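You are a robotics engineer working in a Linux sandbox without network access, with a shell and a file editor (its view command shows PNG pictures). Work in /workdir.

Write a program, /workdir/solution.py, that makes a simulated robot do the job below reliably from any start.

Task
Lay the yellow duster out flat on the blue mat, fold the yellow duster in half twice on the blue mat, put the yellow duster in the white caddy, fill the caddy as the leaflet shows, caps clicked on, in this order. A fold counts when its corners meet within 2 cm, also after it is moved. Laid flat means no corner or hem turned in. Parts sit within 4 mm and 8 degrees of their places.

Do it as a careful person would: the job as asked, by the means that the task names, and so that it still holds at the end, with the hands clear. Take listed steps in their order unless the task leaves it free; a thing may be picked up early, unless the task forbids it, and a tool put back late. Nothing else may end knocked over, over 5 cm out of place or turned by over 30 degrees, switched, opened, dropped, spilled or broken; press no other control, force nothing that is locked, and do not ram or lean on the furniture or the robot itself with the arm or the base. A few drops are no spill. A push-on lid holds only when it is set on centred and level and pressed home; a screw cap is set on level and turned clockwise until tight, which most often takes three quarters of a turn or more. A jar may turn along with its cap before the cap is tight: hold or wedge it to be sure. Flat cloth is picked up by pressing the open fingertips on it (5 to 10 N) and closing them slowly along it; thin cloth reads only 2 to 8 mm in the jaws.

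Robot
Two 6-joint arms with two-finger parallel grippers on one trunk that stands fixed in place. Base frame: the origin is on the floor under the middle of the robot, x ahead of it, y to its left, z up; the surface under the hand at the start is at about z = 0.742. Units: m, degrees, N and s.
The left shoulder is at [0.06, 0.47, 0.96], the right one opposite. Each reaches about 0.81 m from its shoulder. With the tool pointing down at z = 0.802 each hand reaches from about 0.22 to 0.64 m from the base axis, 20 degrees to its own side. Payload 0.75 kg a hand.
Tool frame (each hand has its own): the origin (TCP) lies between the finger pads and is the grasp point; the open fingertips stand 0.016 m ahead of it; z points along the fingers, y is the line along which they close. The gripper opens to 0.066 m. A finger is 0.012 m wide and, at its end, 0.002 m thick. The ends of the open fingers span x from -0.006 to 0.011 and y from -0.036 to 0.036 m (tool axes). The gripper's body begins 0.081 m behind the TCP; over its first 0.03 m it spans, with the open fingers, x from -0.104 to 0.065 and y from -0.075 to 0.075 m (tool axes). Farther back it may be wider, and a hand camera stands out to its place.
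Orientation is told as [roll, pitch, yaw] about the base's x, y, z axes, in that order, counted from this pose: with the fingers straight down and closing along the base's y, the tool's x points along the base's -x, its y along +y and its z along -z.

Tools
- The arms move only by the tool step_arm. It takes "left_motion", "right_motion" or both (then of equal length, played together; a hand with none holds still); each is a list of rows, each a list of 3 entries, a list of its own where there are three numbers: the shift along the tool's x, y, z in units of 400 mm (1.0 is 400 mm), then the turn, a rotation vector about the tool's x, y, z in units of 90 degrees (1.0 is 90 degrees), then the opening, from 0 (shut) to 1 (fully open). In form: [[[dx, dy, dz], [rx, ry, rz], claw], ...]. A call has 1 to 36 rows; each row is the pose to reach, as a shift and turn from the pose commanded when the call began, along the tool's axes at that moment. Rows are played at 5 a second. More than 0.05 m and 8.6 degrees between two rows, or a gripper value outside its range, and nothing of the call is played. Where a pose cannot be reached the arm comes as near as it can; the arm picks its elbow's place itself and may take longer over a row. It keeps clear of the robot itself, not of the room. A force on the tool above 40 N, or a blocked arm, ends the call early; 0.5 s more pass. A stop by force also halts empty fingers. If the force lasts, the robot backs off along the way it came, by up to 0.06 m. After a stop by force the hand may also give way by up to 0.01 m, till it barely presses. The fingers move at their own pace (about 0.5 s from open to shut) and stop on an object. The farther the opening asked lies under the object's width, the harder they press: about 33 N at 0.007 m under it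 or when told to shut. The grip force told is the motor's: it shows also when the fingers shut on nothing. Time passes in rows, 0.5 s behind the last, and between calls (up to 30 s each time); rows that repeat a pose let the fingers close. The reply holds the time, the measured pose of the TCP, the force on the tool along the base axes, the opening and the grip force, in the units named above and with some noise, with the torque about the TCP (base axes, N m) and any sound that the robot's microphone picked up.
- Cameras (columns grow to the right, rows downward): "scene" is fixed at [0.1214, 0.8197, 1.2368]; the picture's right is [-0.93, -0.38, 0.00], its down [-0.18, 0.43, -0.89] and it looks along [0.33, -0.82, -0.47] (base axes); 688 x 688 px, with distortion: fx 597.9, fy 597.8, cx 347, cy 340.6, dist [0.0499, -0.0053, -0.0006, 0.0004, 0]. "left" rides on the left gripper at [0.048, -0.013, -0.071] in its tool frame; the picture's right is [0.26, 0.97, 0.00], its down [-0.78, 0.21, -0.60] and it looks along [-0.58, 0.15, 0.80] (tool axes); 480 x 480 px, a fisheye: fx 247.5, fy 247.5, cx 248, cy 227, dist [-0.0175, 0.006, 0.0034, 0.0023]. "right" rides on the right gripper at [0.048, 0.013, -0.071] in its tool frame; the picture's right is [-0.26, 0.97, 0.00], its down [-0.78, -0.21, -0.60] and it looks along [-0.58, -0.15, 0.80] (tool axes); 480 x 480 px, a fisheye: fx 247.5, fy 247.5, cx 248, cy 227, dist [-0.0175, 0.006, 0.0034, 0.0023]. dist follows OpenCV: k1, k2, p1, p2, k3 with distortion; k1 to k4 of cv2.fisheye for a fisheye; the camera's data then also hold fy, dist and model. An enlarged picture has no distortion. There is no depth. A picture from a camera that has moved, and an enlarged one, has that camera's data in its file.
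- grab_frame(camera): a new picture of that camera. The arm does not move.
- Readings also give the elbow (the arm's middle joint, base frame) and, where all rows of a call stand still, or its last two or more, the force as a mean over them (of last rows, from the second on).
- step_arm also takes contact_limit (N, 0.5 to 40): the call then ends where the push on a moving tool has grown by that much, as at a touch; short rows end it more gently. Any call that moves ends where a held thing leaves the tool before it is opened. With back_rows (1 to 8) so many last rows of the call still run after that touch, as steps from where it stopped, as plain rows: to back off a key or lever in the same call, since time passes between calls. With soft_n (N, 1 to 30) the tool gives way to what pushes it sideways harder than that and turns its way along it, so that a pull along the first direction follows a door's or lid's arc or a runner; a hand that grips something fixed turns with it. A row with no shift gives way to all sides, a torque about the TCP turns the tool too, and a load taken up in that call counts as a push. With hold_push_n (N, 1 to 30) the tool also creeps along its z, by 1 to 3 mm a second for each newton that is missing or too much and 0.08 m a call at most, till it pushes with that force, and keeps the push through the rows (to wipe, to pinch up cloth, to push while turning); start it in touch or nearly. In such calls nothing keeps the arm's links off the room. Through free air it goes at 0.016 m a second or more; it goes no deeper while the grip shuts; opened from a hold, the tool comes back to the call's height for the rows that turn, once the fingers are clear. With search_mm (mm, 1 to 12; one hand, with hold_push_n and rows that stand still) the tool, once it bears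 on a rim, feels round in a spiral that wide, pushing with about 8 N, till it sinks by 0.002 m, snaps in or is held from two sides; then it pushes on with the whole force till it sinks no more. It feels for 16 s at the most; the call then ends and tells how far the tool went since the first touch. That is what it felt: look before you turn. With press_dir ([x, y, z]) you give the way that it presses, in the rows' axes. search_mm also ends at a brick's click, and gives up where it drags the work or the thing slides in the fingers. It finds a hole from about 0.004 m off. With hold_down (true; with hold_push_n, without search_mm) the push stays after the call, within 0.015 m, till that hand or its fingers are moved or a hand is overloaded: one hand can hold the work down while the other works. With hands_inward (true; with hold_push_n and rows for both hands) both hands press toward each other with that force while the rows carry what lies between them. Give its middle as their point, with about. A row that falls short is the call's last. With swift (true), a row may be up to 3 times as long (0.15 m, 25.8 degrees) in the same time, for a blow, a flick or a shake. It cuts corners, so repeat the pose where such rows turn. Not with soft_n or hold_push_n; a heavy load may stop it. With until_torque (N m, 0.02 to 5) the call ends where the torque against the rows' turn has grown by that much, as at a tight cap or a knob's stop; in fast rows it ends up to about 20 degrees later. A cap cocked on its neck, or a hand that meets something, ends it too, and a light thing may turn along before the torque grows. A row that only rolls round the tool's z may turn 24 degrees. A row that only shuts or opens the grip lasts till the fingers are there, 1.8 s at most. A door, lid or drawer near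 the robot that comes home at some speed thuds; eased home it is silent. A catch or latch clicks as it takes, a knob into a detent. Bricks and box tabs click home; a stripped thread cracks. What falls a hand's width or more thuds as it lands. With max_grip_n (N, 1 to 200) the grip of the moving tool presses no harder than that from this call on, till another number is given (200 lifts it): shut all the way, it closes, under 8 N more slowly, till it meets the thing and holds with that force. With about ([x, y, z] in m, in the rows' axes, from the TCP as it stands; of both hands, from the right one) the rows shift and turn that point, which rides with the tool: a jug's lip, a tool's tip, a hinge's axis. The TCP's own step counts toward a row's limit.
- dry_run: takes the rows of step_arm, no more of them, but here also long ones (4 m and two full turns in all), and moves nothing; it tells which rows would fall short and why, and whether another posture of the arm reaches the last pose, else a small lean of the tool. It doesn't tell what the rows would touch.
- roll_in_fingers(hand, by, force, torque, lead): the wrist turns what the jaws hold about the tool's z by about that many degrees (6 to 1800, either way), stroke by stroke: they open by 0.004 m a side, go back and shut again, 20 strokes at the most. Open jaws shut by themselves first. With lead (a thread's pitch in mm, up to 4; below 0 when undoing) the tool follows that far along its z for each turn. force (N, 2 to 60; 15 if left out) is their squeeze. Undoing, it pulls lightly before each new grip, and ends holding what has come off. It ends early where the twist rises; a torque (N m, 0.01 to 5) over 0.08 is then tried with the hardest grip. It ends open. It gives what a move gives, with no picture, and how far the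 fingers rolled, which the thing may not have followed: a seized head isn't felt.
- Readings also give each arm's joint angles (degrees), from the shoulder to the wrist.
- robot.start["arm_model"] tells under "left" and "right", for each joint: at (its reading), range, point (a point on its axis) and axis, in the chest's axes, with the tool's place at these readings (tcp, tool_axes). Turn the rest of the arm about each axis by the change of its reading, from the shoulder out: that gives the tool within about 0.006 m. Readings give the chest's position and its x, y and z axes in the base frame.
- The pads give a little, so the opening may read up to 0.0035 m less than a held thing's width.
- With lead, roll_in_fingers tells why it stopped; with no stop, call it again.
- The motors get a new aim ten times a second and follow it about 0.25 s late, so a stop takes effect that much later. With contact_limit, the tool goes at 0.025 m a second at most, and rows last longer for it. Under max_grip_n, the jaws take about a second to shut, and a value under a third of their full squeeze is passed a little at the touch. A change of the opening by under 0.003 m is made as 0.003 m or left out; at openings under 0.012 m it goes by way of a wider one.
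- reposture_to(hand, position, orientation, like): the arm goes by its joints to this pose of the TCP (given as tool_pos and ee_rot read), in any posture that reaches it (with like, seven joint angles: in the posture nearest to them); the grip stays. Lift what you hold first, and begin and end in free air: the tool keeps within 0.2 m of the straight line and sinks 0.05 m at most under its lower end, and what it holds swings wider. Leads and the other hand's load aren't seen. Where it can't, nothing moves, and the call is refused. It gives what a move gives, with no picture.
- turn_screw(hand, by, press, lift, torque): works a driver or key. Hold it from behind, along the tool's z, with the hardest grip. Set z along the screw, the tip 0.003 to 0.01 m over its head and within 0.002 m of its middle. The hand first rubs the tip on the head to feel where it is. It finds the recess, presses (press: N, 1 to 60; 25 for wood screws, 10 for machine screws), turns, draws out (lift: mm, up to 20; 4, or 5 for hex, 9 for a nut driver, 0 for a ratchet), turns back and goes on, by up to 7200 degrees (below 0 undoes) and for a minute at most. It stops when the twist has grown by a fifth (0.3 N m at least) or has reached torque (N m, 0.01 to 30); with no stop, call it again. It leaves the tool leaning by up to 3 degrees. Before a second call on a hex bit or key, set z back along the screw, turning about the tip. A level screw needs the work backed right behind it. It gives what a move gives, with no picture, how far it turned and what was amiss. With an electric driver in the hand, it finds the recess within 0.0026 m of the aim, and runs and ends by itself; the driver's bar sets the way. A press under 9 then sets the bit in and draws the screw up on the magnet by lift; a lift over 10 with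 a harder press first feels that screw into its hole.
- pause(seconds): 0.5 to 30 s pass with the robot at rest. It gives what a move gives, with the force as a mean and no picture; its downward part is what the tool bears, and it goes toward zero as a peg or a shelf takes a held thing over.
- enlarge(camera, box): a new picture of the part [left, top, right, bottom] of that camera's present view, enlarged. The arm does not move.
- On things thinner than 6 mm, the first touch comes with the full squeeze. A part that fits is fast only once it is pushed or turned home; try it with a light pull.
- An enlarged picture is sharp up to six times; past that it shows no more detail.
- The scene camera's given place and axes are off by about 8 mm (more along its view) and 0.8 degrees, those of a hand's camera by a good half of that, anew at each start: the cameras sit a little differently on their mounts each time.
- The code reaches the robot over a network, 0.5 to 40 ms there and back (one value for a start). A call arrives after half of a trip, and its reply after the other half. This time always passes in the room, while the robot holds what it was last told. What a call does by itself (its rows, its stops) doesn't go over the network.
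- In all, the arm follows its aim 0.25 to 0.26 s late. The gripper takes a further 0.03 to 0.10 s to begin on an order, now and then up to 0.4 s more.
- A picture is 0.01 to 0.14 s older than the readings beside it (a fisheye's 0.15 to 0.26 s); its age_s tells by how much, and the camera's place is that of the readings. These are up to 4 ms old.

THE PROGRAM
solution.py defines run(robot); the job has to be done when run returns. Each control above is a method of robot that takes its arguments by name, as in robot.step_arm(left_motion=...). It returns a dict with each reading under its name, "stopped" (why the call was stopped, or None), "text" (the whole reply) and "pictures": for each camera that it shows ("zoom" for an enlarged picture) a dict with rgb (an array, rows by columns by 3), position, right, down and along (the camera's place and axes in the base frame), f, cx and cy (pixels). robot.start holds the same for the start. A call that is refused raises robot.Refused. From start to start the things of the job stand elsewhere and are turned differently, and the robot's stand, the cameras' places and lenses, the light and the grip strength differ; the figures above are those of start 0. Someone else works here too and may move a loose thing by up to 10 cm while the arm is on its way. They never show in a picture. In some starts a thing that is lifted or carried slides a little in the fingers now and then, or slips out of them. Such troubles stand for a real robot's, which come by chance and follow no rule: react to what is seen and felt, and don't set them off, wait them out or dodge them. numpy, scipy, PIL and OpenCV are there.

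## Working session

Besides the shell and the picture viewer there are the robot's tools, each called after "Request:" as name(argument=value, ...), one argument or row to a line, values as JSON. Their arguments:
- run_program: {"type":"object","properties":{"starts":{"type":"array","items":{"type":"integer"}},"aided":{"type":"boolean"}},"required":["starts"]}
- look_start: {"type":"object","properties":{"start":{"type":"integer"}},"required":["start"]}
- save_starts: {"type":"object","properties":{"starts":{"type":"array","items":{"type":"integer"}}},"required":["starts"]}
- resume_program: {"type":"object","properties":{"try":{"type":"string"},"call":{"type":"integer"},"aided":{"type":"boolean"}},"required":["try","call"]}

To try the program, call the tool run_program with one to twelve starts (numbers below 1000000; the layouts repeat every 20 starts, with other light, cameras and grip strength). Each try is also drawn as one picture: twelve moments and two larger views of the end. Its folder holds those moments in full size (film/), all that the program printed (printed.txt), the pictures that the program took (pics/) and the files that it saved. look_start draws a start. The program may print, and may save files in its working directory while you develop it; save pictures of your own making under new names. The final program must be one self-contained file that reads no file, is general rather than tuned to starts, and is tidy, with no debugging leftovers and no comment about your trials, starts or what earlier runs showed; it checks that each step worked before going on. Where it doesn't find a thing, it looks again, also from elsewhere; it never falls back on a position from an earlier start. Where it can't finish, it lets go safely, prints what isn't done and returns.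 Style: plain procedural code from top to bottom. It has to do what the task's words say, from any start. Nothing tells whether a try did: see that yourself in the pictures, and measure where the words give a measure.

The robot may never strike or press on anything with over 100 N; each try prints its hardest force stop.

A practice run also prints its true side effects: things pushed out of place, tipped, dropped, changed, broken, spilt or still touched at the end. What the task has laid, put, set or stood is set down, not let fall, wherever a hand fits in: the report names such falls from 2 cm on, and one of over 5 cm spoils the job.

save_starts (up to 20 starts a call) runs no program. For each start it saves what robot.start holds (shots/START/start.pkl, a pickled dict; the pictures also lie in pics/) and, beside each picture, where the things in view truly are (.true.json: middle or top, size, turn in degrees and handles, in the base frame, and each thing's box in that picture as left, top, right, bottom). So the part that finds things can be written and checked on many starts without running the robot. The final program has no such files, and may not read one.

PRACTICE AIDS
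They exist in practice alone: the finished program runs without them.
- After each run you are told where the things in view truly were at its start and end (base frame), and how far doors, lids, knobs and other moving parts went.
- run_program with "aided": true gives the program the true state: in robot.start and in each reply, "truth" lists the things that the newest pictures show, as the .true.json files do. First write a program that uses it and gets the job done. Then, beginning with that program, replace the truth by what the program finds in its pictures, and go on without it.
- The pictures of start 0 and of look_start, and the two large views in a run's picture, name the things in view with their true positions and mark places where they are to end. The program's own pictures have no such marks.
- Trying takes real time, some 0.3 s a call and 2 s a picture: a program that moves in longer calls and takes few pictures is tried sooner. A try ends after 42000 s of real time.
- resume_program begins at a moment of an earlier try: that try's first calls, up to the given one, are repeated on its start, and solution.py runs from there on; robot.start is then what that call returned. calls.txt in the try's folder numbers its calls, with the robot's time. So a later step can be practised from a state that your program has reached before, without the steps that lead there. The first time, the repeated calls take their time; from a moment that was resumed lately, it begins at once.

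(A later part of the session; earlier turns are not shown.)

```bash
cd /workdir; cat src/h_clothdo.py src/i_unfold.py src/m_main.py
```

```text
# ---------------------------------------------------------------- handling the duster

V = {}  #DBG
CLOTH_GRIP = 18
LAYER = 0.0013
STROKING = 0.01                          # how far the fingers are open for a stroke


def tips_at(xy, z, R, opening):
    return tcp_for(at_height(xy, z), R), R, opening


def yaw_of(R):
    """The heading of a tool, apart from its lean."""
    axis = np.cross(R[:, 2], -UP)
    upright = rotvec(unit(axis) * np.arccos(np.clip(-R[2, 2], -1, 1))) @ R
    return angle_of(-upright[:, 0])


def pinch_options(hand, xy, ridge, opening, strict=1.0, wish=None, slides=(), tilts=(0, 12, 18, 24, 30, 36, 42)):
    """Poses for a pinch at xy whose ridge runs about along a heading, as (cost, pose), the cheapest first.

    The fingers catch best when they lean. They can also make the given slides from there."""
    options, room = [], obstacles()
    toward, ground = bearing(hand, xy), ground_at(xy)
    shifts = [np.zeros(3)] + [at_height(slide, 0) for slide in slides]
    for off in np.r_[-90:270:15, -7.5, 7.5, 172.5, 187.5]:
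        heading = toward + wrap(ridge + off - toward)
        least = least_tilt(hand, [at_height(xy, ground + z) + shift for z in (0.01, 0.06) for shift in shifts], heading, 50, 0.006)
        for tilt in [] if least is None else sorted({max(least, tilt) for tilt in tilts}):
            p, R, _ = goal = tips_at(xy, ground + 0.0055 * np.sin(np.radians(tilt)) - 0.001, facing(heading, tilt), opening)
            clear = min(gap(fine_balls(p + shift, R, opening), room) for shift in shifts + [0.04 * UP])
            if clear > 0.002 and all(reachable(hand, p + shift, R) for shift in shifts):
                cost = strict * (wrap(off, 180) / 25) ** 2 + ((tilt - 18) / (40 if tilt > 18 else 14)) ** 2 + 2 * max(0, 1 - clear / 0.025) ** 2
                options.append((cost + (wrap(heading - (toward if wish is None else wish)) / 90) ** 2, goal))
    return sorted(options, key=lambda option: option[0])


def corner_options(hand, at, inward, inset, opening, strict=1.0, wish=None, slides=()):
    """The fingers straddle the corner and fold it along its bisector, from which it springs flat again."""
    return pinch_options(hand, at + inset * inward, angle_of(inward), opening, strict, wish, slides)


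def pair_poses(options, apart=0.016):
    """The cheapest choice of an option for each hand that keeps the arms apart, as (cost, poses), or None."""
    if len(options) < 2:
        return next(((cost, {hand: goal}) for hand in options for cost, goal in options[hand]), None)
    balls = {hand: [arm_balls(hand, *goal) for _, goal in options[hand][:60]] for hand in HANDS}
    pairs = sorted((options["left"][i][0] + options["right"][j][0], i, j)
                   for i in range(len(balls["left"])) for j in range(len(balls["right"])))
    for cost, i, j in pairs:
        if gap(balls["left"][i], balls["right"][j]) > apart:
            return cost, {"left": options["left"][i][1], "right": options["right"][j][1]}
    return None


def slid(goal, by):
    return goal[0] + at_height(by, 0), goal[1], goal[2]


def shifted(hands, shifts):
    return {hand: slid(S["aim"][hand], shifts[hand]) for hand in hands}


def press_down(goals, force):
    """From just above, bring the fingertips to bear. Tells whether that went without a stop."""
    settle(list(goals), 0.002, 1)
    return not move({hand: pressed(hand, goal, force) for hand, goal in goals.items()}, step=0.008)


def nip(goals):
    """Draw the pressing fingertips together."""
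    for _ in range(3):
        set_jaws({hand: 0.0 for hand in goals}, hold=1, max_grip_n=CLOTH_GRIP)
        if all(width(hand) < 0.0008 or S["reply"][hand + "_grip_force"] > 0.7 * CLOTH_GRIP for hand in goals):
            break
    dbg('nip', *[(h[0], round(np.degrees(np.arccos(-g[1][2, 2]))), round(yaw_of(g[1])), width(h), S['reply'][h + '_grip_force'], (miss(h) * 1000).round().tolist()) for h, g in goals.items()])  #DBG


def approach(goals):
    """Take hands to just above their poses, and an idle hand out of the way."""
    ways = {hand: [raised(goal, 0.05), raised(goal, 0.02), raised(goal, 0.011)] for hand, goal in goals.items()}
    if all(norm(S["aim"][hand][0] - way[0][0]) < 0.07 and hand not in S["adrift"] for hand, way in ways.items()):
        move(ways)
    else:
        travel({hand: ways.get(hand, rest_pose(hand)) for hand in HANDS})


def take_up(goals):
    """With the fingertips pressed on it, pinch the duster and lift it a little. Tells whether every hand has cloth; if not, all let go."""
    nip(goals)
    missed = {hand: (*goal[:2], goal[2] + 0.008) for hand, goal in goals.items() if not has_cloth(hand)}
    if missed:
        move({hand: (goal[0] + 0.02 * UP,) for hand, goal in missed.items()}, step=0.02)
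        set_jaws({hand: goal[2] for hand, goal in missed.items()})
        move({hand: raised(goal, 0.011) for hand, goal in missed.items()}, step=0.02)
        press_down(missed, 10)
        nip(missed)
    if all(has_cloth(hand) for hand in goals):
        move({hand: (at_height(S["aim"][hand][0], goal[0][2] + 0.025), goal[1]) for hand, goal in goals.items()}, step=0.02)
    if all(has_cloth(hand) for hand in goals):
        return True
    dbg('MISSED')  #DBG
    let_go(goals)
    return False


def pinch(goals, gives=None):
    """Press the fingertips down, slide them by what the pinch takes up of the cloth, and take the duster up."""
    approach(goals)
    if press_down(goals, 6) and gives:
        move(shifted(goals, gives), step=0.006)
    return take_up(goals)


def unpinch(goals, slides=None):
    """Press the held cloth down and spread the fingers on it, so that the ridge between them lies flat again."""
    shut = {hand: (*goal[:2], 0.0) for hand, goal in goals.items()}
    move({hand: raised(goal, 0.011) for hand, goal in shut.items()}, step=0.01)
    press_down(shut, 4)
    set_jaws({hand: goal[2] for hand, goal in goals.items()}, rows=4, hold=1)
    if slides:
        move(shifted(goals, slides), step=0.006)
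    move({hand: (S["aim"][hand][0] + 0.045 * UP,) for hand in goals}, step=0.02)


def at_most(vector, length):
    return vector * min(1.0, length / (norm(vector) + 1e-9))


def stroke(goals, slides):
    """From just above, slide the uppermost layer of the duster with the fingertips. Friction in the joints may lift them off on the way."""
    if not press_down(goals, 3.5):
        return
    left, touch = dict(slides), {hand: pose(hand)[0][2] for hand in goals}
    for most in (0.006, 0.012, 0.015, 0.015, 0.015):
        before = {hand: pose(hand)[0] for hand in goals if norm(left[hand]) > 0.0018}
        if not before or move({hand: raised(slid(S["aim"][hand], at_most(left[hand], most)), min(0.0, touch[hand] + 0.001 - p[2]))
                               for hand, p in before.items()}, step=0.006):
            break
        for hand, p in before.items():
            left[hand] = left[hand] - (pose(hand)[0] - p)[:2] * (pose(hand)[0][2] < touch[hand] + 0.003)
    dbg('stroked', *[(h[0], (slides[h] * 1000).round().tolist(), (left[h] * 1000).round().tolist(), round((touch[h] - goals[h][0][2]) * 1000), round((pose(h)[0][2] - touch[h]) * 1000)) for h in goals])  #DBG


def lifted_off(goals, height):
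    """The poses at a height straight over where the hands have got to."""
    return {hand: (at_height(pose(hand)[0], goal[0][2] + height), *goal[1:]) for hand, goal in goals.items()}


def has_cloth(hand):
    return 0.0008 < width(hand) < 0.02


def let_go(hands, opening=0.045):
    """Open the fingers and lift them off."""
    set_jaws({h: opening for h in hands})
    move({h: (S["aim"][h][0] - 0.02 * S["aim"][h][1][:, 2] + 0.04 * UP,) for h in hands}, step=0.03)


def holding(hand, xy, height, yaw, lean=10, swing=0.0):
    """A pose with the shut fingertips at xy, so high over the mat, leaning as nearly so far as the reach allows.

    It leans away from the shoulder, or with swing that much more toward the tool's own heading."""
    toward = bearing(hand, xy) + swing * wrap(yaw - bearing(hand, xy), 180)
    steepest = None
    for tilt in sorted(np.arange(0, 66, 2.5), key=lambda tilt: abs(tilt - lean)):
        goal = tips_at(xy, MAT_Z + height, facing(toward, tilt, np.clip(wrap(yaw - toward), -150, 150)), 0.0)
        body = hand_balls(goal[0], goal[1], 0.045)
        if steepest is None or (body[:, 2] - body[:, 3])[body[:, 3] > 0.02].min() > MAT_Z + 0.006:
            if reachable(hand, goal[0], goal[1], 0.008):
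                return goal
            steepest = goal if steepest is None or goal[1][2, 2] > steepest[1][2, 2] else steepest
    if swing > 0:
        return holding(hand, xy, height, yaw, lean, swing - 0.25)
    if norm(xy - S["shoulder"][hand][:2]) < 0.5:
        steepest = tips_at(xy, MAT_Z + height, facing(toward, 0, np.clip(wrap(yaw - toward), -150, 150)), 0.0)
    p = pulled_in(hand, steepest[0], steepest[1], 0)
    if norm(p - steepest[0]) > 0.004: dbg('short', hand, np.round(xy, 3), round(height, 3), norm(p - steepest[0]).round(3))  #DBG
    return p, steepest[1], 0.0


def carry(ways, step=0.04, **options):
    """Take the fingertips through waypoints (xy, height, yaw), leaning the hands apart as far as needed."""
    for lean, swing in ((10, 0), (20, 0), (30, 0), (30, 1), (35, 1), (40, 1), (40, 0.5), (45, 1)):
        poses = {hand: [holding(hand, *point, lean, swing) for point in way] for hand, way in ways.items()}
        if way_gap(poses) > 0.015:
            break
    if lean > 10: dbg('lean', lean, swing, way_gap(poses).round(3))  #DBG
    return move(poses, step=step, **options)


def grip_of(hand):
    """Where the fingertips are meant to be, and the tool's heading."""
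    p, R, _ = S["aim"][hand]
    return (p + R @ TIP)[:2], yaw_of(R)


def line_ways(marks):
    """Waypoints for two hands that hold a line.

    A mark is the line's middle, height, heading (right to left) and length."""
    (left, left_yaw), (right, right_yaw) = grip_of("left"), grip_of("right")
    first = angle_of(left - right)
    return {hand: [(np.asarray(middle) + SIDE[hand] * span / 2 * direction(heading), height, yaw + wrap(heading - first))
                   for middle, height, heading, span in marks] for hand, yaw in zip(HANDS, (left_yaw, right_yaw))}


def hang_up(middle, height, heading, slack=0.0, **options):
    """Lift the held line, turn it and take it to a place."""
    left, right = grip_of("left")[0], grip_of("right")[0]
    start, first = (left + right) / 2, angle_of(left - right)
    return carry(line_ways([(start + t * (middle - start), h * height, first + t * wrap(heading - first), norm(left - right) - slack)
                            for t, h in ((0, 0.4), (0.15, 0.75), (0.4, 1), (0.7, 1), (1, 1))]), **options)


def held_span():
    return norm(grip_of("left")[0] - grip_of("right")[0])


def work_centre():
    """Where the middle of the flat duster is to lie: on the mat, in reach of both hands, and away from the parts."""
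    slack = MAT_HALF - SIDE_LENGTH / 2 - 0.02
    return S["mat"][:2] + np.clip([0.45 - S["mat"][0], -0.015 - 0.4 * max(0.0, S["mat"][:2].sum() - 0.6)], -slack, slack)


def drag_out(hand):
    """Let the duster hang from one hand, then draw it down along the mat's diagonal."""
    side, centre = SIDE[hand], work_centre()
    start = np.array([max(centre[0] - 0.15, S["mat"][0] - 0.18), centre[1] - side * 0.14])
    for reach in np.arange(0.16, 0.0, -0.02):
        end = centre + [0.15, side * reach]
        if room_gap(holding(hand, end, 0.02, bearing(hand, end))) > 0.04:
            break
    here, yaw = grip_of(hand)
    other = {OTHER[hand]: [rest_pose(OTHER[hand])] * 3}
    move({hand: [holding(hand, here, h, yaw + t * wrap(bearing(hand, here) - yaw), 35 * t) for h, t in ((0.15, 0.2), (0.3, 0.6), (0.5, 1))], **other})
    if has_cloth(hand):
        move({hand: holding(hand, start, 0.44, bearing(hand, start), 35)}, hold=2)
        points = [(start + t * (end - start), h) for t, h in ((0.4, 0.24), (0.85, 0.05), (1, 0.022))]
        carry({hand: [(xy, h, bearing(hand, xy)) for xy, h in points]})
    held = has_cloth(hand)
    let_go([hand])
    return held


def stretch(most):
    """Draw the hands apart till the duster is taut between them. Returns their distance then."""
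    def apart(by, **options):
        return move({h: (S["aim"][h][0] + [0, SIDE[h] * by / 2, 0],) for h in HANDS}, **options)

    apart(0.016, step=0.004)
    if most > held_span() and apart(most - held_span(), step=0.005, contact_limit=5):
        dbg('taut', round(held_span(), 3))  #DBG
        for hand in HANDS:
            find_track(hand)
        return held_span() - 0.006
    return held_span()


def lay_down(start, end, height, heading, span, hold=0):
    """Draw the hanging duster down from start to end, with the held line clear of what stands about."""
    room = obstacles()
    for slack, aside in [(slack, aside) for slack in np.arange(0, max(0.001, span - 0.29), 0.02) for aside in (0, 0.012, -0.012, 0.024, -0.024)]:
        ways = line_ways([(start + t * (end - start + [0, aside]), max(0.022, h * height), heading, span - min(1, 1.3 * t) * slack)
                          for t, h in ((0.05, 0.88), (0.45, 0.46), (0.86, 0.11), (1, 0))])
        if span < 0.3 or min(gap(fine_balls(*holding(hand, *point)[:2], 0.045), room) for hand in HANDS for point in ways[hand][1:]) > 0.012:
            break
    carry(ways, step=0.035, hold=hold)
    dbg('laid', round(slack + abs(aside), 3), *[(width(h), (miss(h) * 1000).round().tolist()) for h in HANDS])  #DBG


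def still_held():
    """Tells whether both hands still have the duster. If only one has, that one lays it down."""
    holders = [hand for hand in HANDS if has_cloth(hand)]
    if len(holders) < 2:
        dbg('LOST', holders)  #DBG
        let_go([hand for hand in HANDS if hand not in holders])
    if len(holders) == 1:
        drag_out(holders[0])
    return len(holders) == 2


# ---------------------------------------------------------------- laying the duster out

PATIENCE = 3600                          # after so many seconds the duster is not opened out any more


def by_nearness(corners):
    """The near and the far corners of a quadrangle, each by the hand on its side."""
    turns = [np.roll(corners, -i, 0) for i in range(4)]
    near_left, near_right, far_right, far_left = max(turns, key=lambda c: unit(c[2] + c[3] - c[0] - c[1])[0])
    return {"left": near_left, "right": near_right}, {"left": far_left, "right": far_right}


def is_corner(cloth, point):
    return any(norm(tip["at"] - point) < 0.011 and 60 < tip["angle"] < 120 for tip in cloth["tips"])


def is_hem(cloth, a, b, shortest, straight=0.022):
    return is_corner(cloth, a) and is_corner(cloth, b) and shortest < norm(a - b) < SIDE_LENGTH + 0.02 and bulge(cloth["outline"], a, b) < straight


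def is_flat(cloth):
    """A corner or hem that is turned in shortens a side or makes one crooked."""
    sides = list(zip(cloth["corners"], np.roll(cloth["corners"], 1, 0)))
    crooked = max(bulge(cloth["outline"], a, b) for a, b in sides)
    return cloth["share"] > 0.98 and all(is_hem(cloth, a, b, 0.298 + crooked, 0.012) for a, b in sides)


def is_nearly_flat(cloth):
    corners = cloth["corners"]
    return cloth["share"] > 0.9 and all(norm(a - b) > 0.27 and bulge(cloth["outline"], a, b) < 0.026 for a, b in zip(corners, np.roll(corners, 1, 0)))


def fetch(cloth, toward, attempt):
    """Take the duster by one corner, if it can be the farthest toward a direction, and drag it out on the mat."""
    inset, opening = ((0.022, 0.04), (0.032, 0.05), (0.045, 0.04))[attempt % 3]
    tips = sorted(cloth["tips"], key=lambda tip: 0.0006 * max(0, tip["angle"] - 110) - tip["at"] @ toward)
    for tip in tips + [dict(at=cloth["centre"], inward=-toward)]:
        hands = sorted(HANDS, key=lambda hand: SIDE[hand] * (-0.08 - tip["at"][1]))
        for hand in hands if (tip["at"] + inset * tip["inward"])[0] > S["mat"][0] - MAT_HALF[0] + 0.01 else []:
            for _, goal in corner_options(hand, tip["at"], tip["inward"], inset, opening, 0.3)[:1]:
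                snap(cloth, {hand: goal}, 'fetch')  #DBG
                return pinch({hand: goal}) and drag_out(hand)
    return False


def promise(cloth, a, b, kite):
    """How well the duster should open when it hangs from two tips. What hung lowest last time lies nearest, and is a true corner."""
    length = norm(a["at"] - b["at"])
    sharp = np.prod([np.interp(tip["angle"], [100, 140], [1, 0.5]) for tip in (a, b)])
    if kite:
        return np.exp((length - 0.4) / 0.05) * sharp
    lowest = min(a["at"][0], b["at"][0]) - cloth["outline"][:, 0].min()
    return (sharp * np.exp(-((length - 0.295) / 0.07) ** 2) * np.interp(lowest, [0.01, 0.1], [1, 0.6])
            * np.interp(bulge(cloth["outline"], a["at"], b["at"]), [0.01, 0.06], [1, 0.4]))


def best_pair(cloth, kite, attempt):
    """Poses with which to take the duster by the two tips that promise most, or None.

    Where two corners may lie on each other, the pinch is set back so that it takes the upper one alone."""
    pairs = [(promise(cloth, left, right, kite), left, right) for left in cloth["tips"] for right in cloth["tips"]
             if norm(left["at"] - right["at"]) > 0.15 and abs(wrap(angle_of(left["at"] - right["at"]) - 90)) < 100]
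    best = None
    for worth, left, right in sorted(pairs, key=lambda pair: -pair[0]):
        if best is not None and worth < best[0]:
            break
        skew, options = wrap(angle_of(left["at"] - right["at"]) - 90), {}
        for hand, tip in zip(HANDS, (left, right)):
            doubled = not kite and cloth["share"] < 0.7 and tip["angle"] > 72
            inset, opening = (((0.038, 0.036), (0.055, 0.04), (0.022, 0.036)) if doubled else ((0.025, 0.044), (0.035, 0.05), (0.02, 0.044)))[attempt % 3]
            options[hand] = corner_options(hand, tip["at"], tip["inward"], inset, opening, 0.3, skew - SIDE[hand] * 35)
        found = pair_poses(options)
        if found and (best is None or worth * (1 - 0.03 * found[0]) > best[0]):
            best = worth * (1 - 0.03 * found[0]), found[1]


def spread_away(goals):
    """Lift the duster by two points and lay it down away from the robot; aslant if it hangs by its diagonal."""
    centre = work_centre()
    near = np.array([max(0.27, centre[0] - 0.21), centre[1]])
    if not pinch(goals):
        return False
    hang_up(near, 0.33, 90, 0.02)
    if not still_held():
        return False
    span = stretch(0.39)
    if span < 0.325:
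        lay_down(near, centre + [0.15, 0], 0.33, 90, span)
    else:
        carry(line_ways([(near + [0.01, 0.04], 0.27, 62, span)]))
        lay_down(near + [0.01, 0.04], np.array([centre[0] + 0.07, S["mat"][1] - 0.005]), 0.27, 62, span)
    let_go(HANDS)
    return True


def near_corner_poses(corners, inset, opening, gives=None):
    near, far = by_nearness(corners)
    inward = {h: unit(unit(far[h] - near[h]) + unit(near[OTHER[h]] - near[h])) for h in HANDS}
    found = pair_poses({h: corner_options(h, near[h] + (gives[h] if gives else 0), inward[h], inset, opening, 3) for h in HANDS})
    return found and found[1]


def square_at(centre, turn=0.0):
    return centre + SIDE_LENGTH / 2 * np.array([[-1, -1], [1, -1], [1, 1], [-1, 1]]) @ turn_z(turn)[:2, :2].T


def spread_toward(cloth, attempt):
    """Lift the duster by its near corners, lay it down toward the robot and spread the corners out again."""
    inset, opening, give = 0.018 + 0.004 * (attempt % 2), 0.032 + 0.006 * (attempt % 2), 0.003
    centre, near = work_centre(), by_nearness(cloth["corners"])[0]
    goals = near_corner_poses(cloth["corners"], inset, opening)
    ends = near_corner_poses(square_at(centre), inset, opening, {h: np.array([0, -SIDE[h] * give]) for h in HANDS})
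    snap(cloth, goals, 'toward')  #DBG
    if not goals or not ends or not pinch(goals, {h: (give + 0.002) * unit(near[OTHER[h]] - near[h]) for h in HANDS}):
        return False
    far = np.array([min(centre[0] + 0.21, 0.69), centre[1]])
    span = SIDE_LENGTH - inset * 2 ** 0.5 - 2 * give
    hang_up(far, 0.32, 90, held_span() - span)
    if not still_held():
        return False
    lay_down(far, centre + [inset / 2 ** 0.5 - SIDE_LENGTH / 2 + 0.008, 0], 0.32, 90, span)
    unpinch(ends, {h: np.array([-0.004, SIDE[h] * (give + 0.005)]) for h in HANDS})
    return True


def iron(points, inward, pulls):
    """Skim out over two points of the hem, to knock flat what stands up there, and on the way pull them out."""
    options, runs = {}, {}
    for hand in HANDS:
        for runs[hand] in np.outer([-0.026, -0.014, 0.0], inward[hand]):
            options[hand] = corner_options(hand, points[hand], inward[hand], 0.028, STROKING, 0, None, [0.03 * inward[hand], pulls[hand] + runs[hand]])
            if options[hand]:
                break
    found = pair_poses({hand: options[hand] for hand in HANDS if options[hand]})
    dbg('iron', found and list(found[1]), *[(pulls[h] * 1000).round().tolist() for h in HANDS])  #DBG
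    if found:
        goals = {h: raised(goal, 0.002) for h, goal in found[1].items()}
        approach({h: slid(goal, 0.03 * inward[h]) for h, goal in goals.items()})
        move({h: [raised(slid(goal, 0.025 * inward[h]), 0.004), raised(goal, 0.004)] for h, goal in goals.items()}, step=0.012)
        stroke(goals, pulls)
        move({h: [goal, slid(goal, runs[h]), raised(slid(goal, runs[h]), 0.04)] for h, goal in lifted_off(goals, 0.004).items()}, step=0.012)


def smooth(cloth):
    """Stroke the corners, and the sides if they are drawn in, out to where they lie when the duster is flat."""
    corners, centre = cloth["corners"], cloth["corners"].mean(0)
    ideal = square_at(centre, np.degrees(np.angle(((corners - centre) @ [1, 1j] * 1j ** -np.arange(4)).sum())) + 135)
    (near, far), (ideal_near, ideal_far) = by_nearness(corners), by_nearness(ideal)
    across = {h: unit(ideal_near[OTHER[h]] - ideal_near[h]) for h in HANDS}
    waist = {h: edge_at(cloth, centre, across[h]) for h in HANDS}
    lack = SIDE_LENGTH - norm(waist["left"] - waist["right"])
    if lack > 0.012:
        iron(waist, across, {h: -(lack / 2 + 0.003) * across[h] for h in HANDS})
    for row, ideal_row in ((near, ideal_near), (far, ideal_far)):
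        inward = {h: unit(centre - row[h]) for h in HANDS}
        iron(row, inward, {h: at_most(ideal_row[h] - row[h] - 0.004 * inward[h], 0.03) for h in HANDS})


def lay_flat(cloth, toward):
    """Open the duster out, beginning with its corner that lies toward a direction. Returns what is seen of it when it is flat."""
    last, best, idle, spreads, smoothings = None, 0.0, 0 if cloth["share"] > 0.45 else 9, 0, 0
    for step in range(100):
        near, whole = by_nearness(cloth["corners"])[0], on_mat(cloth["corners"])
        best, idle = (cloth["share"], 0) if last and cloth["share"] > best + 0.08 else (best, idle + (last != "smoothed"))
        dbg('STEP', step, last, round(cloth['share'], 3), (norm(cloth['corners'] - np.roll(cloth['corners'], 1, 0)) * 1000).round().tolist(), [int(is_corner(cloth, c)) for c in cloth['corners']], tgaps()); tcloth('step')  #DBG
        if last == "smoothed" and whole and is_flat(cloth):
            return cloth
        if S["reply"]["t"] > PATIENCE:
            break
        if smoothings < (2 if cloth["share"] < 0.95 else 3) and whole and is_nearly_flat(cloth):
            snap(cloth, {}, 'smooth')  #DBG
            smooth(cloth)
            last, smoothings = "smoothed", smoothings + 1
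        elif idle > 5 or not on_mat(cloth["centre"], 0.06):
            last, best, spreads, smoothings = "kite" if fetch(cloth, toward, step) else None, 0.0, 0, 0
            toward = direction(180 + 40 * (step % 3 - 1)) if last else toward
        elif last != "missed" and spreads < 3 and (
                cloth["share"] > 0.88 and norm(near["left"] - near["right"]) > 0.28
                or cloth["share"] > 0.72 and is_hem(cloth, near["left"], near["right"], 0.285 if last == "laid" else 0.295)):
            last, spreads, smoothings = "spread" if spread_toward(cloth, spreads) else "missed", spreads + 1, 0
        else:
            goals = best_pair(cloth, last == "kite", idle)
            snap(cloth, goals, 'pair')  #DBG
            last, idle = ("laid", idle) if goals and spread_away(goals) else (last, idle + 1)
            spreads = smoothings = 0
        cloth = find_cloth(work_centre() if last else cloth["centre"])
    raise GiveUp("the duster does not lie flat")


# ---------------------------------------------------------------- the job


def withdraw():
    """Set down what a hand may still hold, and take both hands clear."""
    for hand in HANDS:
        if S["aim"][hand][2] == 0 and width(hand) > 0.0008:
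            move({hand: (at_height(pose(hand)[0], MAT_Z + 0.015),)}, step=0.01, contact_limit=10)
            let_go([hand], JAW)
    travel({hand: rest_pose(hand) for hand in HANDS})


def run(robot):
    begin(robot)
    try:
        views = calibrate()
        heap = describe_cloth(views) or find_cloth(S["mat"][:2])
        find_caddy()
        search_parts(list(SHAPES))
        clear_mat(views, heap["centre"])
        stow_duster(find_cloth(heap["centre"]))
        S["duster stowed"] = True
        checkpoint('duster')  #DBG
        find_caddy()
        fill_caddy()
        print("The folded duster and the kit are in the caddy.")
    except (GiveUp, robot.Refused) as trouble:
        left = ["duster"] * ("duster stowed" not in S) + [name for name in SHAPES if name not in S["stowed"]]
        print("Stopped: %s. Not in place: %s." % (trouble, ", ".join(left)))
    withdraw()
    mark('END')  #DBG
```

```bash
cd /workdir; cat dev/stat49.py dev/e19.py dev/devtools.py build.py; ls -la /tmp/r49.pkl
```

```text
import sys,glob,os,re
sys.path.insert(0,'/workdir/dev')
from sol import *
rows=[]
for d in sorted(sum([glob.glob('/workdir/runs/'+p) for p in sys.argv[1:]],[])):
    L=open(d+'/dbg.txt').read().split('\n'); views=None
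    for i,l in enumerate(L):
        t=re.match(r'\[(\d+) (\d+)s\] (.*)',l)
        if not t: continue
        n,_,r=t.groups()
        if r.startswith('ORDER'): o=eval(r[6:])
        m=re.match(r'T (\w+) ([\d.]+) (\[[^\]]*\]) (\[\[.*\]\])',r)
        if m and m[1]=='FOLD2' and float(m[2])<0.3:
            if views is None: log,views=load_run(os.path.basename(d))
            C=np.array(eval(m[4]))[o]; c=pickle.load(open(d+'/cloth_%04d.pkl'%int(n),'rb'))
            c['views']=[img(v) for v in views if v['n'] in c['views']]
            rows.append((C[2][0]-C[1][0],d[-13:-10]+d[-5:],C,c))
rows.sort(key=lambda r:r[0])
pickle.dump(rows,open('/tmp/r49.pkl','wb'))
ims=[]
for sx,name,C,c in rows[:10]+rows[-11:-1]:
    k=c['box'].mean(0); n=300; xs=k[0]+np.linspace(.11,-.11,n); ys=k[1]+np.linspace(.11,-.11,n)
    P=np.stack([*np.meshgrid(xs,ys,indexing='ij'),np.full((n,n),MAT_Z+.004)],-1)
    for v in c['views']:
        im=np.ascontiguousarray(sample(v['rgb'],project(v,P))[:,:150]); im=np.clip(im*(235/np.percentile(im[...,0],95)),0,255).astype(np.uint8); cv2.putText(im,'%s %d'%(name[-4:],sx),(3,12),0,.45,(255,255,255),1); ims.append(im)
grid(ims,10)
job = run
def round_variant(r): return dict(peek=1)
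def stow_duster(cloth):
    toward = unit([1, -0.35])
    while S["reply"]["t"] < 620:
        cloth, done = fold_twice(lay_flat(cloth, toward))
        if done:
            cloth, done = into_tray(cloth)
        toward = direction(135 if cloth["share"] < 0.4 else 180)
        dbg('VERDICT', done)
    raise GiveUp("time")
def body(robot):
    global PATIENCE
    PATIENCE = 740
    job(robot)

# ================= development only =================
import os, pickle, time, json, traceback
np.set_printoptions(precision=4, suppress=True, linewidth=170)
DEV = dict(log=[], t0=time.time(), n=0)
def dbg(*a):
    with open('dbg.txt', 'a') as f:
        print('[%d %.0fs]' % (DEV['n'], S['reply']['t'] if 'reply' in S else 0), *a, file=f)
def start_no():
    return int(os.getcwd().split('start')[-1].split('_')[0])
class Spy:
    def __init__(s, robot): s.r = robot; s.start = robot.start; s.Refused = robot.Refused
    def __getattr__(s, name):
        def call(**kw):
            r = getattr(s.r, name)(**kw)
            DEV['n'] += 1
            if r.get('truth'): DEV['truth'] = {**DEV.get('truth', {}), **{t['name'] + ('2' if t['name'] == 'white caddy' and 'centre' in t else ''): t for t in r['truth']}}
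            e = {k: v for k, v in r.items() if k not in ('pictures',)}
            e.update(n=DEV['n'], wall=time.time() - DEV['t0'], call=name, kw=kw, aim=dict(S.get('aim', {})), command=dict(S.get('command', {})))
            DEV['log'].append(e)
            if r.get('stopped'): dbg('STOP', r['stopped'])
            for k in r:
                if 'sound' in k or 'heard' in k: dbg('SOUND', k, r[k])
            return r
        return call
def truth(name): return DEV['truth'][name]
_look = look
def look(camera, around=None):
    v = _look(camera, around)
    v['n'] = DEV['n']
    DEV['log'][-1]['view'] = {k: x for k, x in v.items() if k != 'rgb'}
    DEV['log'][-1]['view']['_live'] = v if 'mat' not in S else None
    return v
def state(): return {k: v for k, v in S.items() if k not in ('robot', 'tables')}
def checkpoint(name):
    pickle.dump((DEV['n'], state()), open('ck_%s.pkl' % name, 'wb')); dbg('CHECKPOINT', name, DEV['n'])
def restore(robot, path):
    n, st = pickle.load(open(path, 'rb')); S.clear(); S.update(st); S['robot'] = robot; DEV['n'] = n; S.setdefault('adrift', set()); S['tables'] = {}
def dev_run(robot, body):
    spy = Spy(robot)
    DEV['truth'] = {t['name'] + ('2' if t['name'] == 'white caddy' and 'centre' in t else ''): t for t in robot.start.get('truth') or []}
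    try: body(spy)
    except Exception:
        dbg(traceback.format_exc()); print(traceback.format_exc().strip().split("\n")[-1])
    finally:
        for e in DEV['log']:
            if 'view' in e:
                live = e['view'].pop('_live')
                if live is not None: e['view'].update(p=live['p'], R=live['R'])
        dbg('wall', round(time.time() - DEV['t0']))
        pickle.dump((DEV['log'], state()), open('log.pkl', 'wb'))
def to_mine(p):
    t = truth('blue mat')['top']; p = np.array(p, float)
    return (p - [t[0], t[1], 0]) @ turn_z(S['mat'][2]).T + [S['mat'][0], S['mat'][1], 0]
def true_corners(): return to_mine(truth('yellow duster')['own_corners'])
def tcloth(tag=''):
    if 'yellow duster' in DEV.get('truth', {}): dbg('T', tag, *tgaps(), ((true_corners() - [0, 0, MAT_Z]) * 1000).round().astype(int).tolist())
def load_run(name):
    import glob
    d = glob.glob('/workdir/runs/' + name)[0]
    log, st = pickle.load(open(d + '/log.pkl', 'rb')); S.clear(); S.update(st); S.setdefault('adrift', set()); S['tables'] = {}
    files = [f for f in sorted(glob.glob(d + '/pics/*.png'), key=lambda f: int(os.path.basename(f).split('_')[0])) if not os.path.basename(f).startswith('000')]
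    es = [e for e in log if 'view' in e]
    files = files[len(files) - len(es):] if len(files) > len(es) else files
    for e, f in zip(es, files): e['view']['file'] = f; e['view']['truth'] = e.get('truth')
    return log, [e['view'] for e in es]
def img(v):
    if 'rgb' not in v: v['rgb'] = cv2.imread(v['file'])[..., ::-1].copy()
    return v
def grid(ims, cols, out='/workdir/v/a.png'):
    h = max(i.shape[0] for i in ims); w = max(i.shape[1] for i in ims)
    ims = [np.pad(i, ((0, h - i.shape[0]), (0, w - i.shape[1]), (0, 0))) for i in ims]
    while len(ims) % cols: ims.append(ims[0] * 0)
    cv2.imwrite(out, np.vstack([np.hstack(ims[i:i + cols]) for i in range(0, len(ims), cols)])[..., ::-1])
def true_parts():
    for n, t in [('bottle', 'screen mist bottle'), ('tube', 'swab tube'), ('brush', 'lens brush'), ('blower', 'air blower'), ('bottle cap', 'bottle cap'), ('tube cap', 'tube cap')]:
        if t in DEV['truth']: S['parts'][n] = (at_height(to_mine(truth(t)['centre']), 0.74), UP)
    m = truth('blue mat')['top']; S['caddy'] = np.r_[to_mine([m[0] - .047, m[1] - .335, 0])[:2], S['mat'][2]]
def plan_image(cloth, marks=(), half=0.25, n=330, centre=None):
    c = cloth['centre'] if centre is None else centre
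    xs = c[0] + np.linspace(half, -half, n); ys = c[1] + np.linspace(half, -half, n)
    P = np.stack([*np.meshgrid(xs, ys, indexing='ij'), np.full((n, n), MAT_Z)], -1)
    ims = [sample(v['rgb'], project(v, P)) for v in cloth['views'][:2]]
    im = np.ascontiguousarray(np.where((ims[0].max(2) < 0.6 * ims[-1].max(2))[..., None], ims[-1], ims[0]))
    px = lambda p: (int(round((c[1] + half - p[1]) / (2 * half) * (n - 1))), int(round((c[0] + half - p[0]) / (2 * half) * (n - 1))))
    for p in cloth['outline'][::3]: cv2.circle(im, px(p), 0, (255, 0, 0), -1)
    for i, t in enumerate(cloth['tips']): cv2.putText(im, str(i), px(t['at'] - 0.015 * t['inward'] + [-.005, .005]), 0, 0.4, (255, 255, 255), 1)
    for p in cloth.get('true', []): cv2.circle(im, px(p), 4, (255, 0, 255) if p[2] > 0.752 else (0, 0, 0), 1)
    for p in marks: cv2.drawMarker(im, px(p), (0, 255, 0), cv2.MARKER_CROSS, 9, 2)
    return im
def tgaps():
    if 'yellow duster' not in DEV.get('truth', {}): return ''
    C = true_corners(); return truth('yellow duster')['lies_open'], np.round([norm(C[i] - C[j]) * 1000 for i, j in ((0, 1), (1, 2), (2, 3), (3, 0), (0, 2), (1, 3))]).astype(int).tolist()
def snap(cloth, marks=(), tag=''):
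    marks = [g[0] + g[1] @ TIP for g in marks.values()] if isinstance(marks, dict) else marks or ()
    if 'yellow duster' in DEV.get('truth', {}) and DEV['log'][-1].get('truth') is not None:
        cloth['true'] = true_corners(); cloth['open'] = truth('yellow duster')['lies_open']
    im = plan_image(cloth, marks)
    cv2.putText(im, '%d n%d %s open %s' % (start_no(), DEV['n'], tag, cloth.get('open')), (3, 12), 0, 0.42, (255, 255, 255), 1)
    cv2.imwrite('snap_%04d.png' % DEV['n'], im[..., ::-1])
    pickle.dump({**{k: x for k, x in cloth.items() if k not in ('views', 'cells')}, 'tag': tag, 'marks': marks,
                 'views': [v['n'] for v in cloth['views']]}, open('cloth_%04d.pkl' % DEV['n'], 'wb'))

TN = {'bottle': 'screen mist bottle', 'tube': 'swab tube', 'brush': 'lens brush', 'blower': 'air blower', 'bottle cap': 'bottle cap', 'tube cap': 'tube cap'}
def off_truth(name, place):
    t = DEV.get('truth', {}).get(TN[name])
    if not t or 'blue mat' not in DEV['truth']: return ''
    return 'err %s tilt %.1f/%s' % (((middle_of(name, place) - to_mine(t['centre'])) * 1000).round(1).tolist(), np.degrees(np.arccos(min(1, place[1][2]))), t.get('tilt'))
def load_truth(log):
    DEV['truth'] = {}
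    for l in log:
        for t in l.get('truth') or []: DEV['truth'].setdefault(t['name'] + ('2' if t['name'] == 'white caddy' and 'centre' in t else ''), t)
def true_off(name):
    T = DEV.get('truth', {}); t = T.get(TN[name])
    if not t: return ''
    if name in CAP_ON:
        b = CAP_ON[name][0]; ref = np.array(T[TN[b]]['centre']) + [0, 0, CAP_ON[name][1] - PARTS[b][1] / 2 + PARTS[name][1] / 2]
    else:
        if 'white caddy' not in T: return ''
        ref = np.array(T['white caddy']['top']) + [WELL_ROW, WELLS[name][0], PARTS[name][1] / 2]
    return ((np.array(t['centre']) - ref) * 1000).round(1).tolist(), t.get('tilt')
def peek(hand, tag, half=0.04, scene=True):
    dbg('P', tag, 'w', width(hand), 'f', S['reply'][hand + '_grip_force'], 'F', S['reply'][hand + '_force'], 'miss', (miss(hand) * 1000).round(1).tolist()); tcloth(tag)
    if V.get('peek'):
        p, R = pose(hand); tip = p + R @ TIP
        box = np.array([tip + half * np.array([a, b, c]) for a in (-1, 1) for b in (-1, 1) for c in (-0.5, 0.5)])
        cam = hand if half < 0.06 else 'scene'
        im = cv2.resize(look(cam, box)['rgb'], (400, 400), interpolation=cv2.INTER_AREA)
        cv2.putText(im, '%d %s' % (DEV['n'], tag), (3, 16), 0, 0.55, (255, 255, 255), 1); cv2.imwrite('peek_%04d.png' % DEV['n'], im[..., ::-1])
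def variant():
    f='/workdir/dev/queue.txt'; lines=open(f).read().strip().split('\n')
    open(f,'w').write('\n'.join(lines[1:] or lines)); dbg('VARIANT',lines[0]); return eval(lines[0])
def saved_cloth(path): return pickle.load(open('/workdir/runs/'+path,'rb'))
def mark(tag, cloth=None):
    if 'yellow duster' in DEV.get('truth', {}):
        if tag == 'FLAT':
            C = true_corners(); o = np.argsort(C[:, 0])
            T = sorted(o[:2], key=lambda i: -C[i, 1]); B = sorted(o[2:], key=lambda i: -C[i, 1])
            DEV['round'] = DEV.get('round', -1) + 1
            V.update(round_variant(DEV['round']))
            dbg('ROUND', DEV['round'], round_variant(DEV['round'])); dbg('ORDER', [int(i) for i in (T[1], B[1], B[0], T[0])])
        tcloth(tag)
    if cloth is not None:
        checkpoint('%s%d' % (tag, DEV.get('round', 0)))
        if tag != 'FLAT': snap(cloth, (), tag)
def round_variant(r): return {}
import sys, glob
# build.py [experiment.py]: concatenates src/*.py (+ devtools + experiment) into solution.py
code=''.join(open(f).read() for f in sorted(glob.glob('/workdir/src/*.py')))
lib=code+open('/workdir/dev/devtools.py').read()
open('/workdir/dev/sol.py','w').write(lib)
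if len(sys.argv)>1: code=lib+'\n'+open(sys.argv[1]).read()+'\ndef run(robot):\n    dev_run(robot, body)\n'
else:
    import re
    code=re.sub(r'(?m)^.*#DBG\n','',code).rstrip()+'\n'
compile(code,'solution.py','exec')
open('/workdir/solution.py','w').write(code)
-rw-r--r-- 1 agent agent 58569777 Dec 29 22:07 /tmp/r49.pkl
```

```bash
cd /workdir; cat src/d_camera.py | sed -n 1,143p; cat dev/stat48.py
```

```text
# ---------------------------------------------------------------- cameras


def camera_axes(picture):
    u, _, v = np.linalg.svd(np.array([picture["right"], picture["down"], picture["along"]]).T)
    return u @ v


def place_view(view):
    """Give a view the true place and axes of its camera."""
    name = view["camera"]
    if name == "scene":
        view["p"] = view["position"] + S["scene_fix"][:3]
        view["R"] = rotvec(S["scene_fix"][3:]) @ camera_axes(view)
    else:
        view["tool"] = forward(name, view["q"] + S["offset"][name])[:2]
        p, R = mount_pose(name, S["mount"][name])
        view["p"], view["R"] = view["tool"][0] + view["tool"][1] @ p, view["tool"][1] @ R
    return view


def mount_pose(hand, fix):
    p, R = S["mount_read"][hand]
    return p + fix[:3], rotvec(fix[3:]) @ R


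def look(camera, around=None):
    """A new picture with its camera's true pose; with points given, the part that shows them, enlarged."""
    side = size = S["lens"][camera]["rgb"].shape[0]
    if around is not None:
        pixels = np.clip(project(place_view(dict(S["lens"][camera], camera=camera, q=S["joints"].get(camera))), around), 0, size)
        side = np.clip(np.ptp(pixels, axis=0).max(), size / 6, size)
    if side < 0.75 * size:
        corner = np.clip((pixels.min(0) + pixels.max(0) - side) / 2, 0, size - side)
        picture = S["robot"].enlarge(camera=camera, box=[int(b) for b in np.r_[corner, corner + side]])["pictures"]["zoom"]
    else:
        picture = S["robot"].grab_frame(camera=camera)["pictures"][camera]
    view = dict(picture, camera=camera, hands=[(*pose(hand), width(hand)) for hand in HANDS])
    if camera != "scene":
        p, R = S["mount_read"][camera]
        tool_axes = camera_axes(view) @ R.T
        view["q"] = inverse(camera, view["position"] - tool_axes @ p, tool_axes, S["joints"][camera])
    return place_view(view)


def camera_rays(view, pixels):
    """Unit rays in the camera's own axes."""
    d = (np.asarray(pixels, float).reshape(-1, 2) - [view["cx"], view["cy"]]) / [view["f"], view.get("fy", view["f"])]
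    if view.get("model") == "fisheye":
        k, r = view["dist"], np.maximum(norm(d), 1e-9)
        t = r
        for _ in range(8):
            t = r / (1 + t ** 2 * (k[0] + t ** 2 * (k[1] + t ** 2 * (k[2] + t ** 2 * k[3]))))
        return np.c_[d * (np.sin(t) / r)[:, None], np.cos(t)]
    if "dist" in view and len(d):
        d = cv2.undistortPoints(d[:, None], np.eye(3), np.asarray(view["dist"], float))[:, 0]
    return unit(np.c_[d, np.ones(len(d))])


def camera_pixels(view, X):
    """Pixels of points given in the camera's own axes."""
    if view.get("model") == "fisheye":
        k, r = view["dist"], np.maximum(np.hypot(X[..., 0], X[..., 1]), 1e-9)
        t = np.minimum(np.arctan2(r, X[..., 2]), 1.5)
        s = t * (1 + t ** 2 * (k[0] + t ** 2 * (k[1] + t ** 2 * (k[2] + t ** 2 * k[3])))) / r
        x, y = X[..., 0] * s, X[..., 1] * s
    else:
        depth = np.maximum(X[..., 2], 1e-3)
        x, y = np.clip(X[..., 0] / depth, -2, 2), np.clip(X[..., 1] / depth, -2, 2)
        if "dist" in view:
            k, r2 = view["dist"], x * x + y * y
            s = 1 + r2 * (k[0] + r2 * (k[1] + r2 * k[4]))
            x, y = x * s + 2 * k[2] * x * y + k[3] * (r2 + 2 * x * x), y * s + k[2] * (r2 + 2 * y * y) + 2 * k[3] * x * y
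    return np.stack([x * view["f"] + view["cx"], y * view.get("fy", view["f"]) + view["cy"]], -1)


def project(view, points):
    return camera_pixels(view, (np.asarray(points, float) - view["p"]) @ view["R"])


def rays(view, pixels):
    return camera_rays(view, pixels) @ view["R"].T


def on_plane(view, pixels, z):
    d = rays(view, pixels)
    return view["p"] + d * ((z - view["p"][2]) / np.minimum(d[:, 2], -1e-3))[:, None]


def sample(image, pixels, outside=0):
    """Values of an image at an (n, m, 2) array of pixels."""
    pixels = pixels.astype(np.float32)
    return cv2.remap(image, pixels[..., 0], pixels[..., 1], cv2.INTER_LINEAR, borderValue=(outside,) * 3)


def hsv(view):
    """Hue in degrees, saturation from 0 to 1 and value, with the table white-balanced to grey 160."""
    if "hsv" not in view:
        rgb = cv2.GaussianBlur(view["rgb"].astype(np.float32), (0, 0), 0.8) * np.float32(S["gain"].get(view["camera"], 1))
        view["hsv"] = cv2.split(cv2.cvtColor(rgb, cv2.COLOR_RGB2HSV))
    return view["hsv"]


def finger_mask(view):
    """Where a picture shows fingers."""
    mask = np.zeros(view["rgb"].shape[:2], np.uint8)
    for tool in view["hands"]:
        for finger in np.split(finger_points(*tool), 2):
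            if (((finger - view["p"]) @ view["R"])[:, 2] > 0.01).all():
                cv2.fillConvexPoly(mask, cv2.convexHull(np.clip(project(view, finger), -2000, 2000).astype(np.int32)), 1)
    return mask > 0


def disc(radius):
    return cv2.getStructuringElement(cv2.MORPH_ELLIPSE, (2 * radius + 1, 2 * radius + 1))


def tidy(mask, radius=1):
    return cv2.morphologyEx(mask.astype(np.uint8), cv2.MORPH_OPEN, disc(radius)) > 0


def grow(mask, radius):
    return cv2.dilate(mask.astype(np.uint8), disc(radius)) > 0


def mat_mask(view):
    h, s, v = hsv(view)
    return tidy((h > 196) & (h < 244) & (s > 0.27) & (v > 45))


def balance_white(views):
    """Take each camera's colour cast from the grey table round the mat."""
    greys = {}
    for view in views:
        mat, (h, s, v) = mat_mask(view), hsv(view)
        if mat.sum() > 1000:
            ring = grow(mat, 8) & ~grow(mat, 3) & (s < 0.25) & (v > np.median(v[mat]))
            greys.setdefault(view["camera"], []).append(view["rgb"][ring])
    for camera, pixels in greys.items():
        if len(np.vstack(pixels)) > 200:
            S["gain"][camera] = 160 / np.median(np.vstack(pixels), axis=0)
    for view in views:
        del view["hsv"]
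import sys,glob,os,re
sys.path.insert(0,'/workdir/dev')
from sol import *
rows=[]
for d in sorted(sum([glob.glob('/workdir/runs/'+p) for p in sys.argv[1:]],[])):
    L=open(d+'/dbg.txt').read().split('\n')
    for i,l in enumerate(L):
        t=re.match(r'\[(\d+) (\d+)s\] (.*)',l)
        if not t: continue
        n,_,r=t.groups()
        if r.startswith('ORDER'): o=eval(r[6:])
        m=re.match(r'T (\w+) ([\d.]+) (\[[^\]]*\]) (\[\[.*\]\])',r)
        if m and m[1]=='FOLD2' and float(m[2])<0.3:
            C=np.array(eval(m[4]))[o]; c=pickle.load(open(d+'/cloth_%04d.pkl'%int(n),'rb'))
            rd=[re.search(r'rim (\[[^\]]*\]) (.*)',x).groups() for x in L[i:i+8] if ' read ' in x]
            corner,sides=loose_corner(c,'left'); ins=(corner-c['outline'])@sides.T
            dr=np.ptp(ins[ins[:,1]>0.10,0])
            rows.append((C[2][0]-C[1][0],d[-13:-10]+d[-5:],'T1 %d T2 %d'%(C[0][0]-C[1][0],C[3][0]-C[1][0]),'depth %d right %d'%(extent(c,0.06)[0]*1000,dr*1000),rd))
for r in sorted(rows): print(*r)
```

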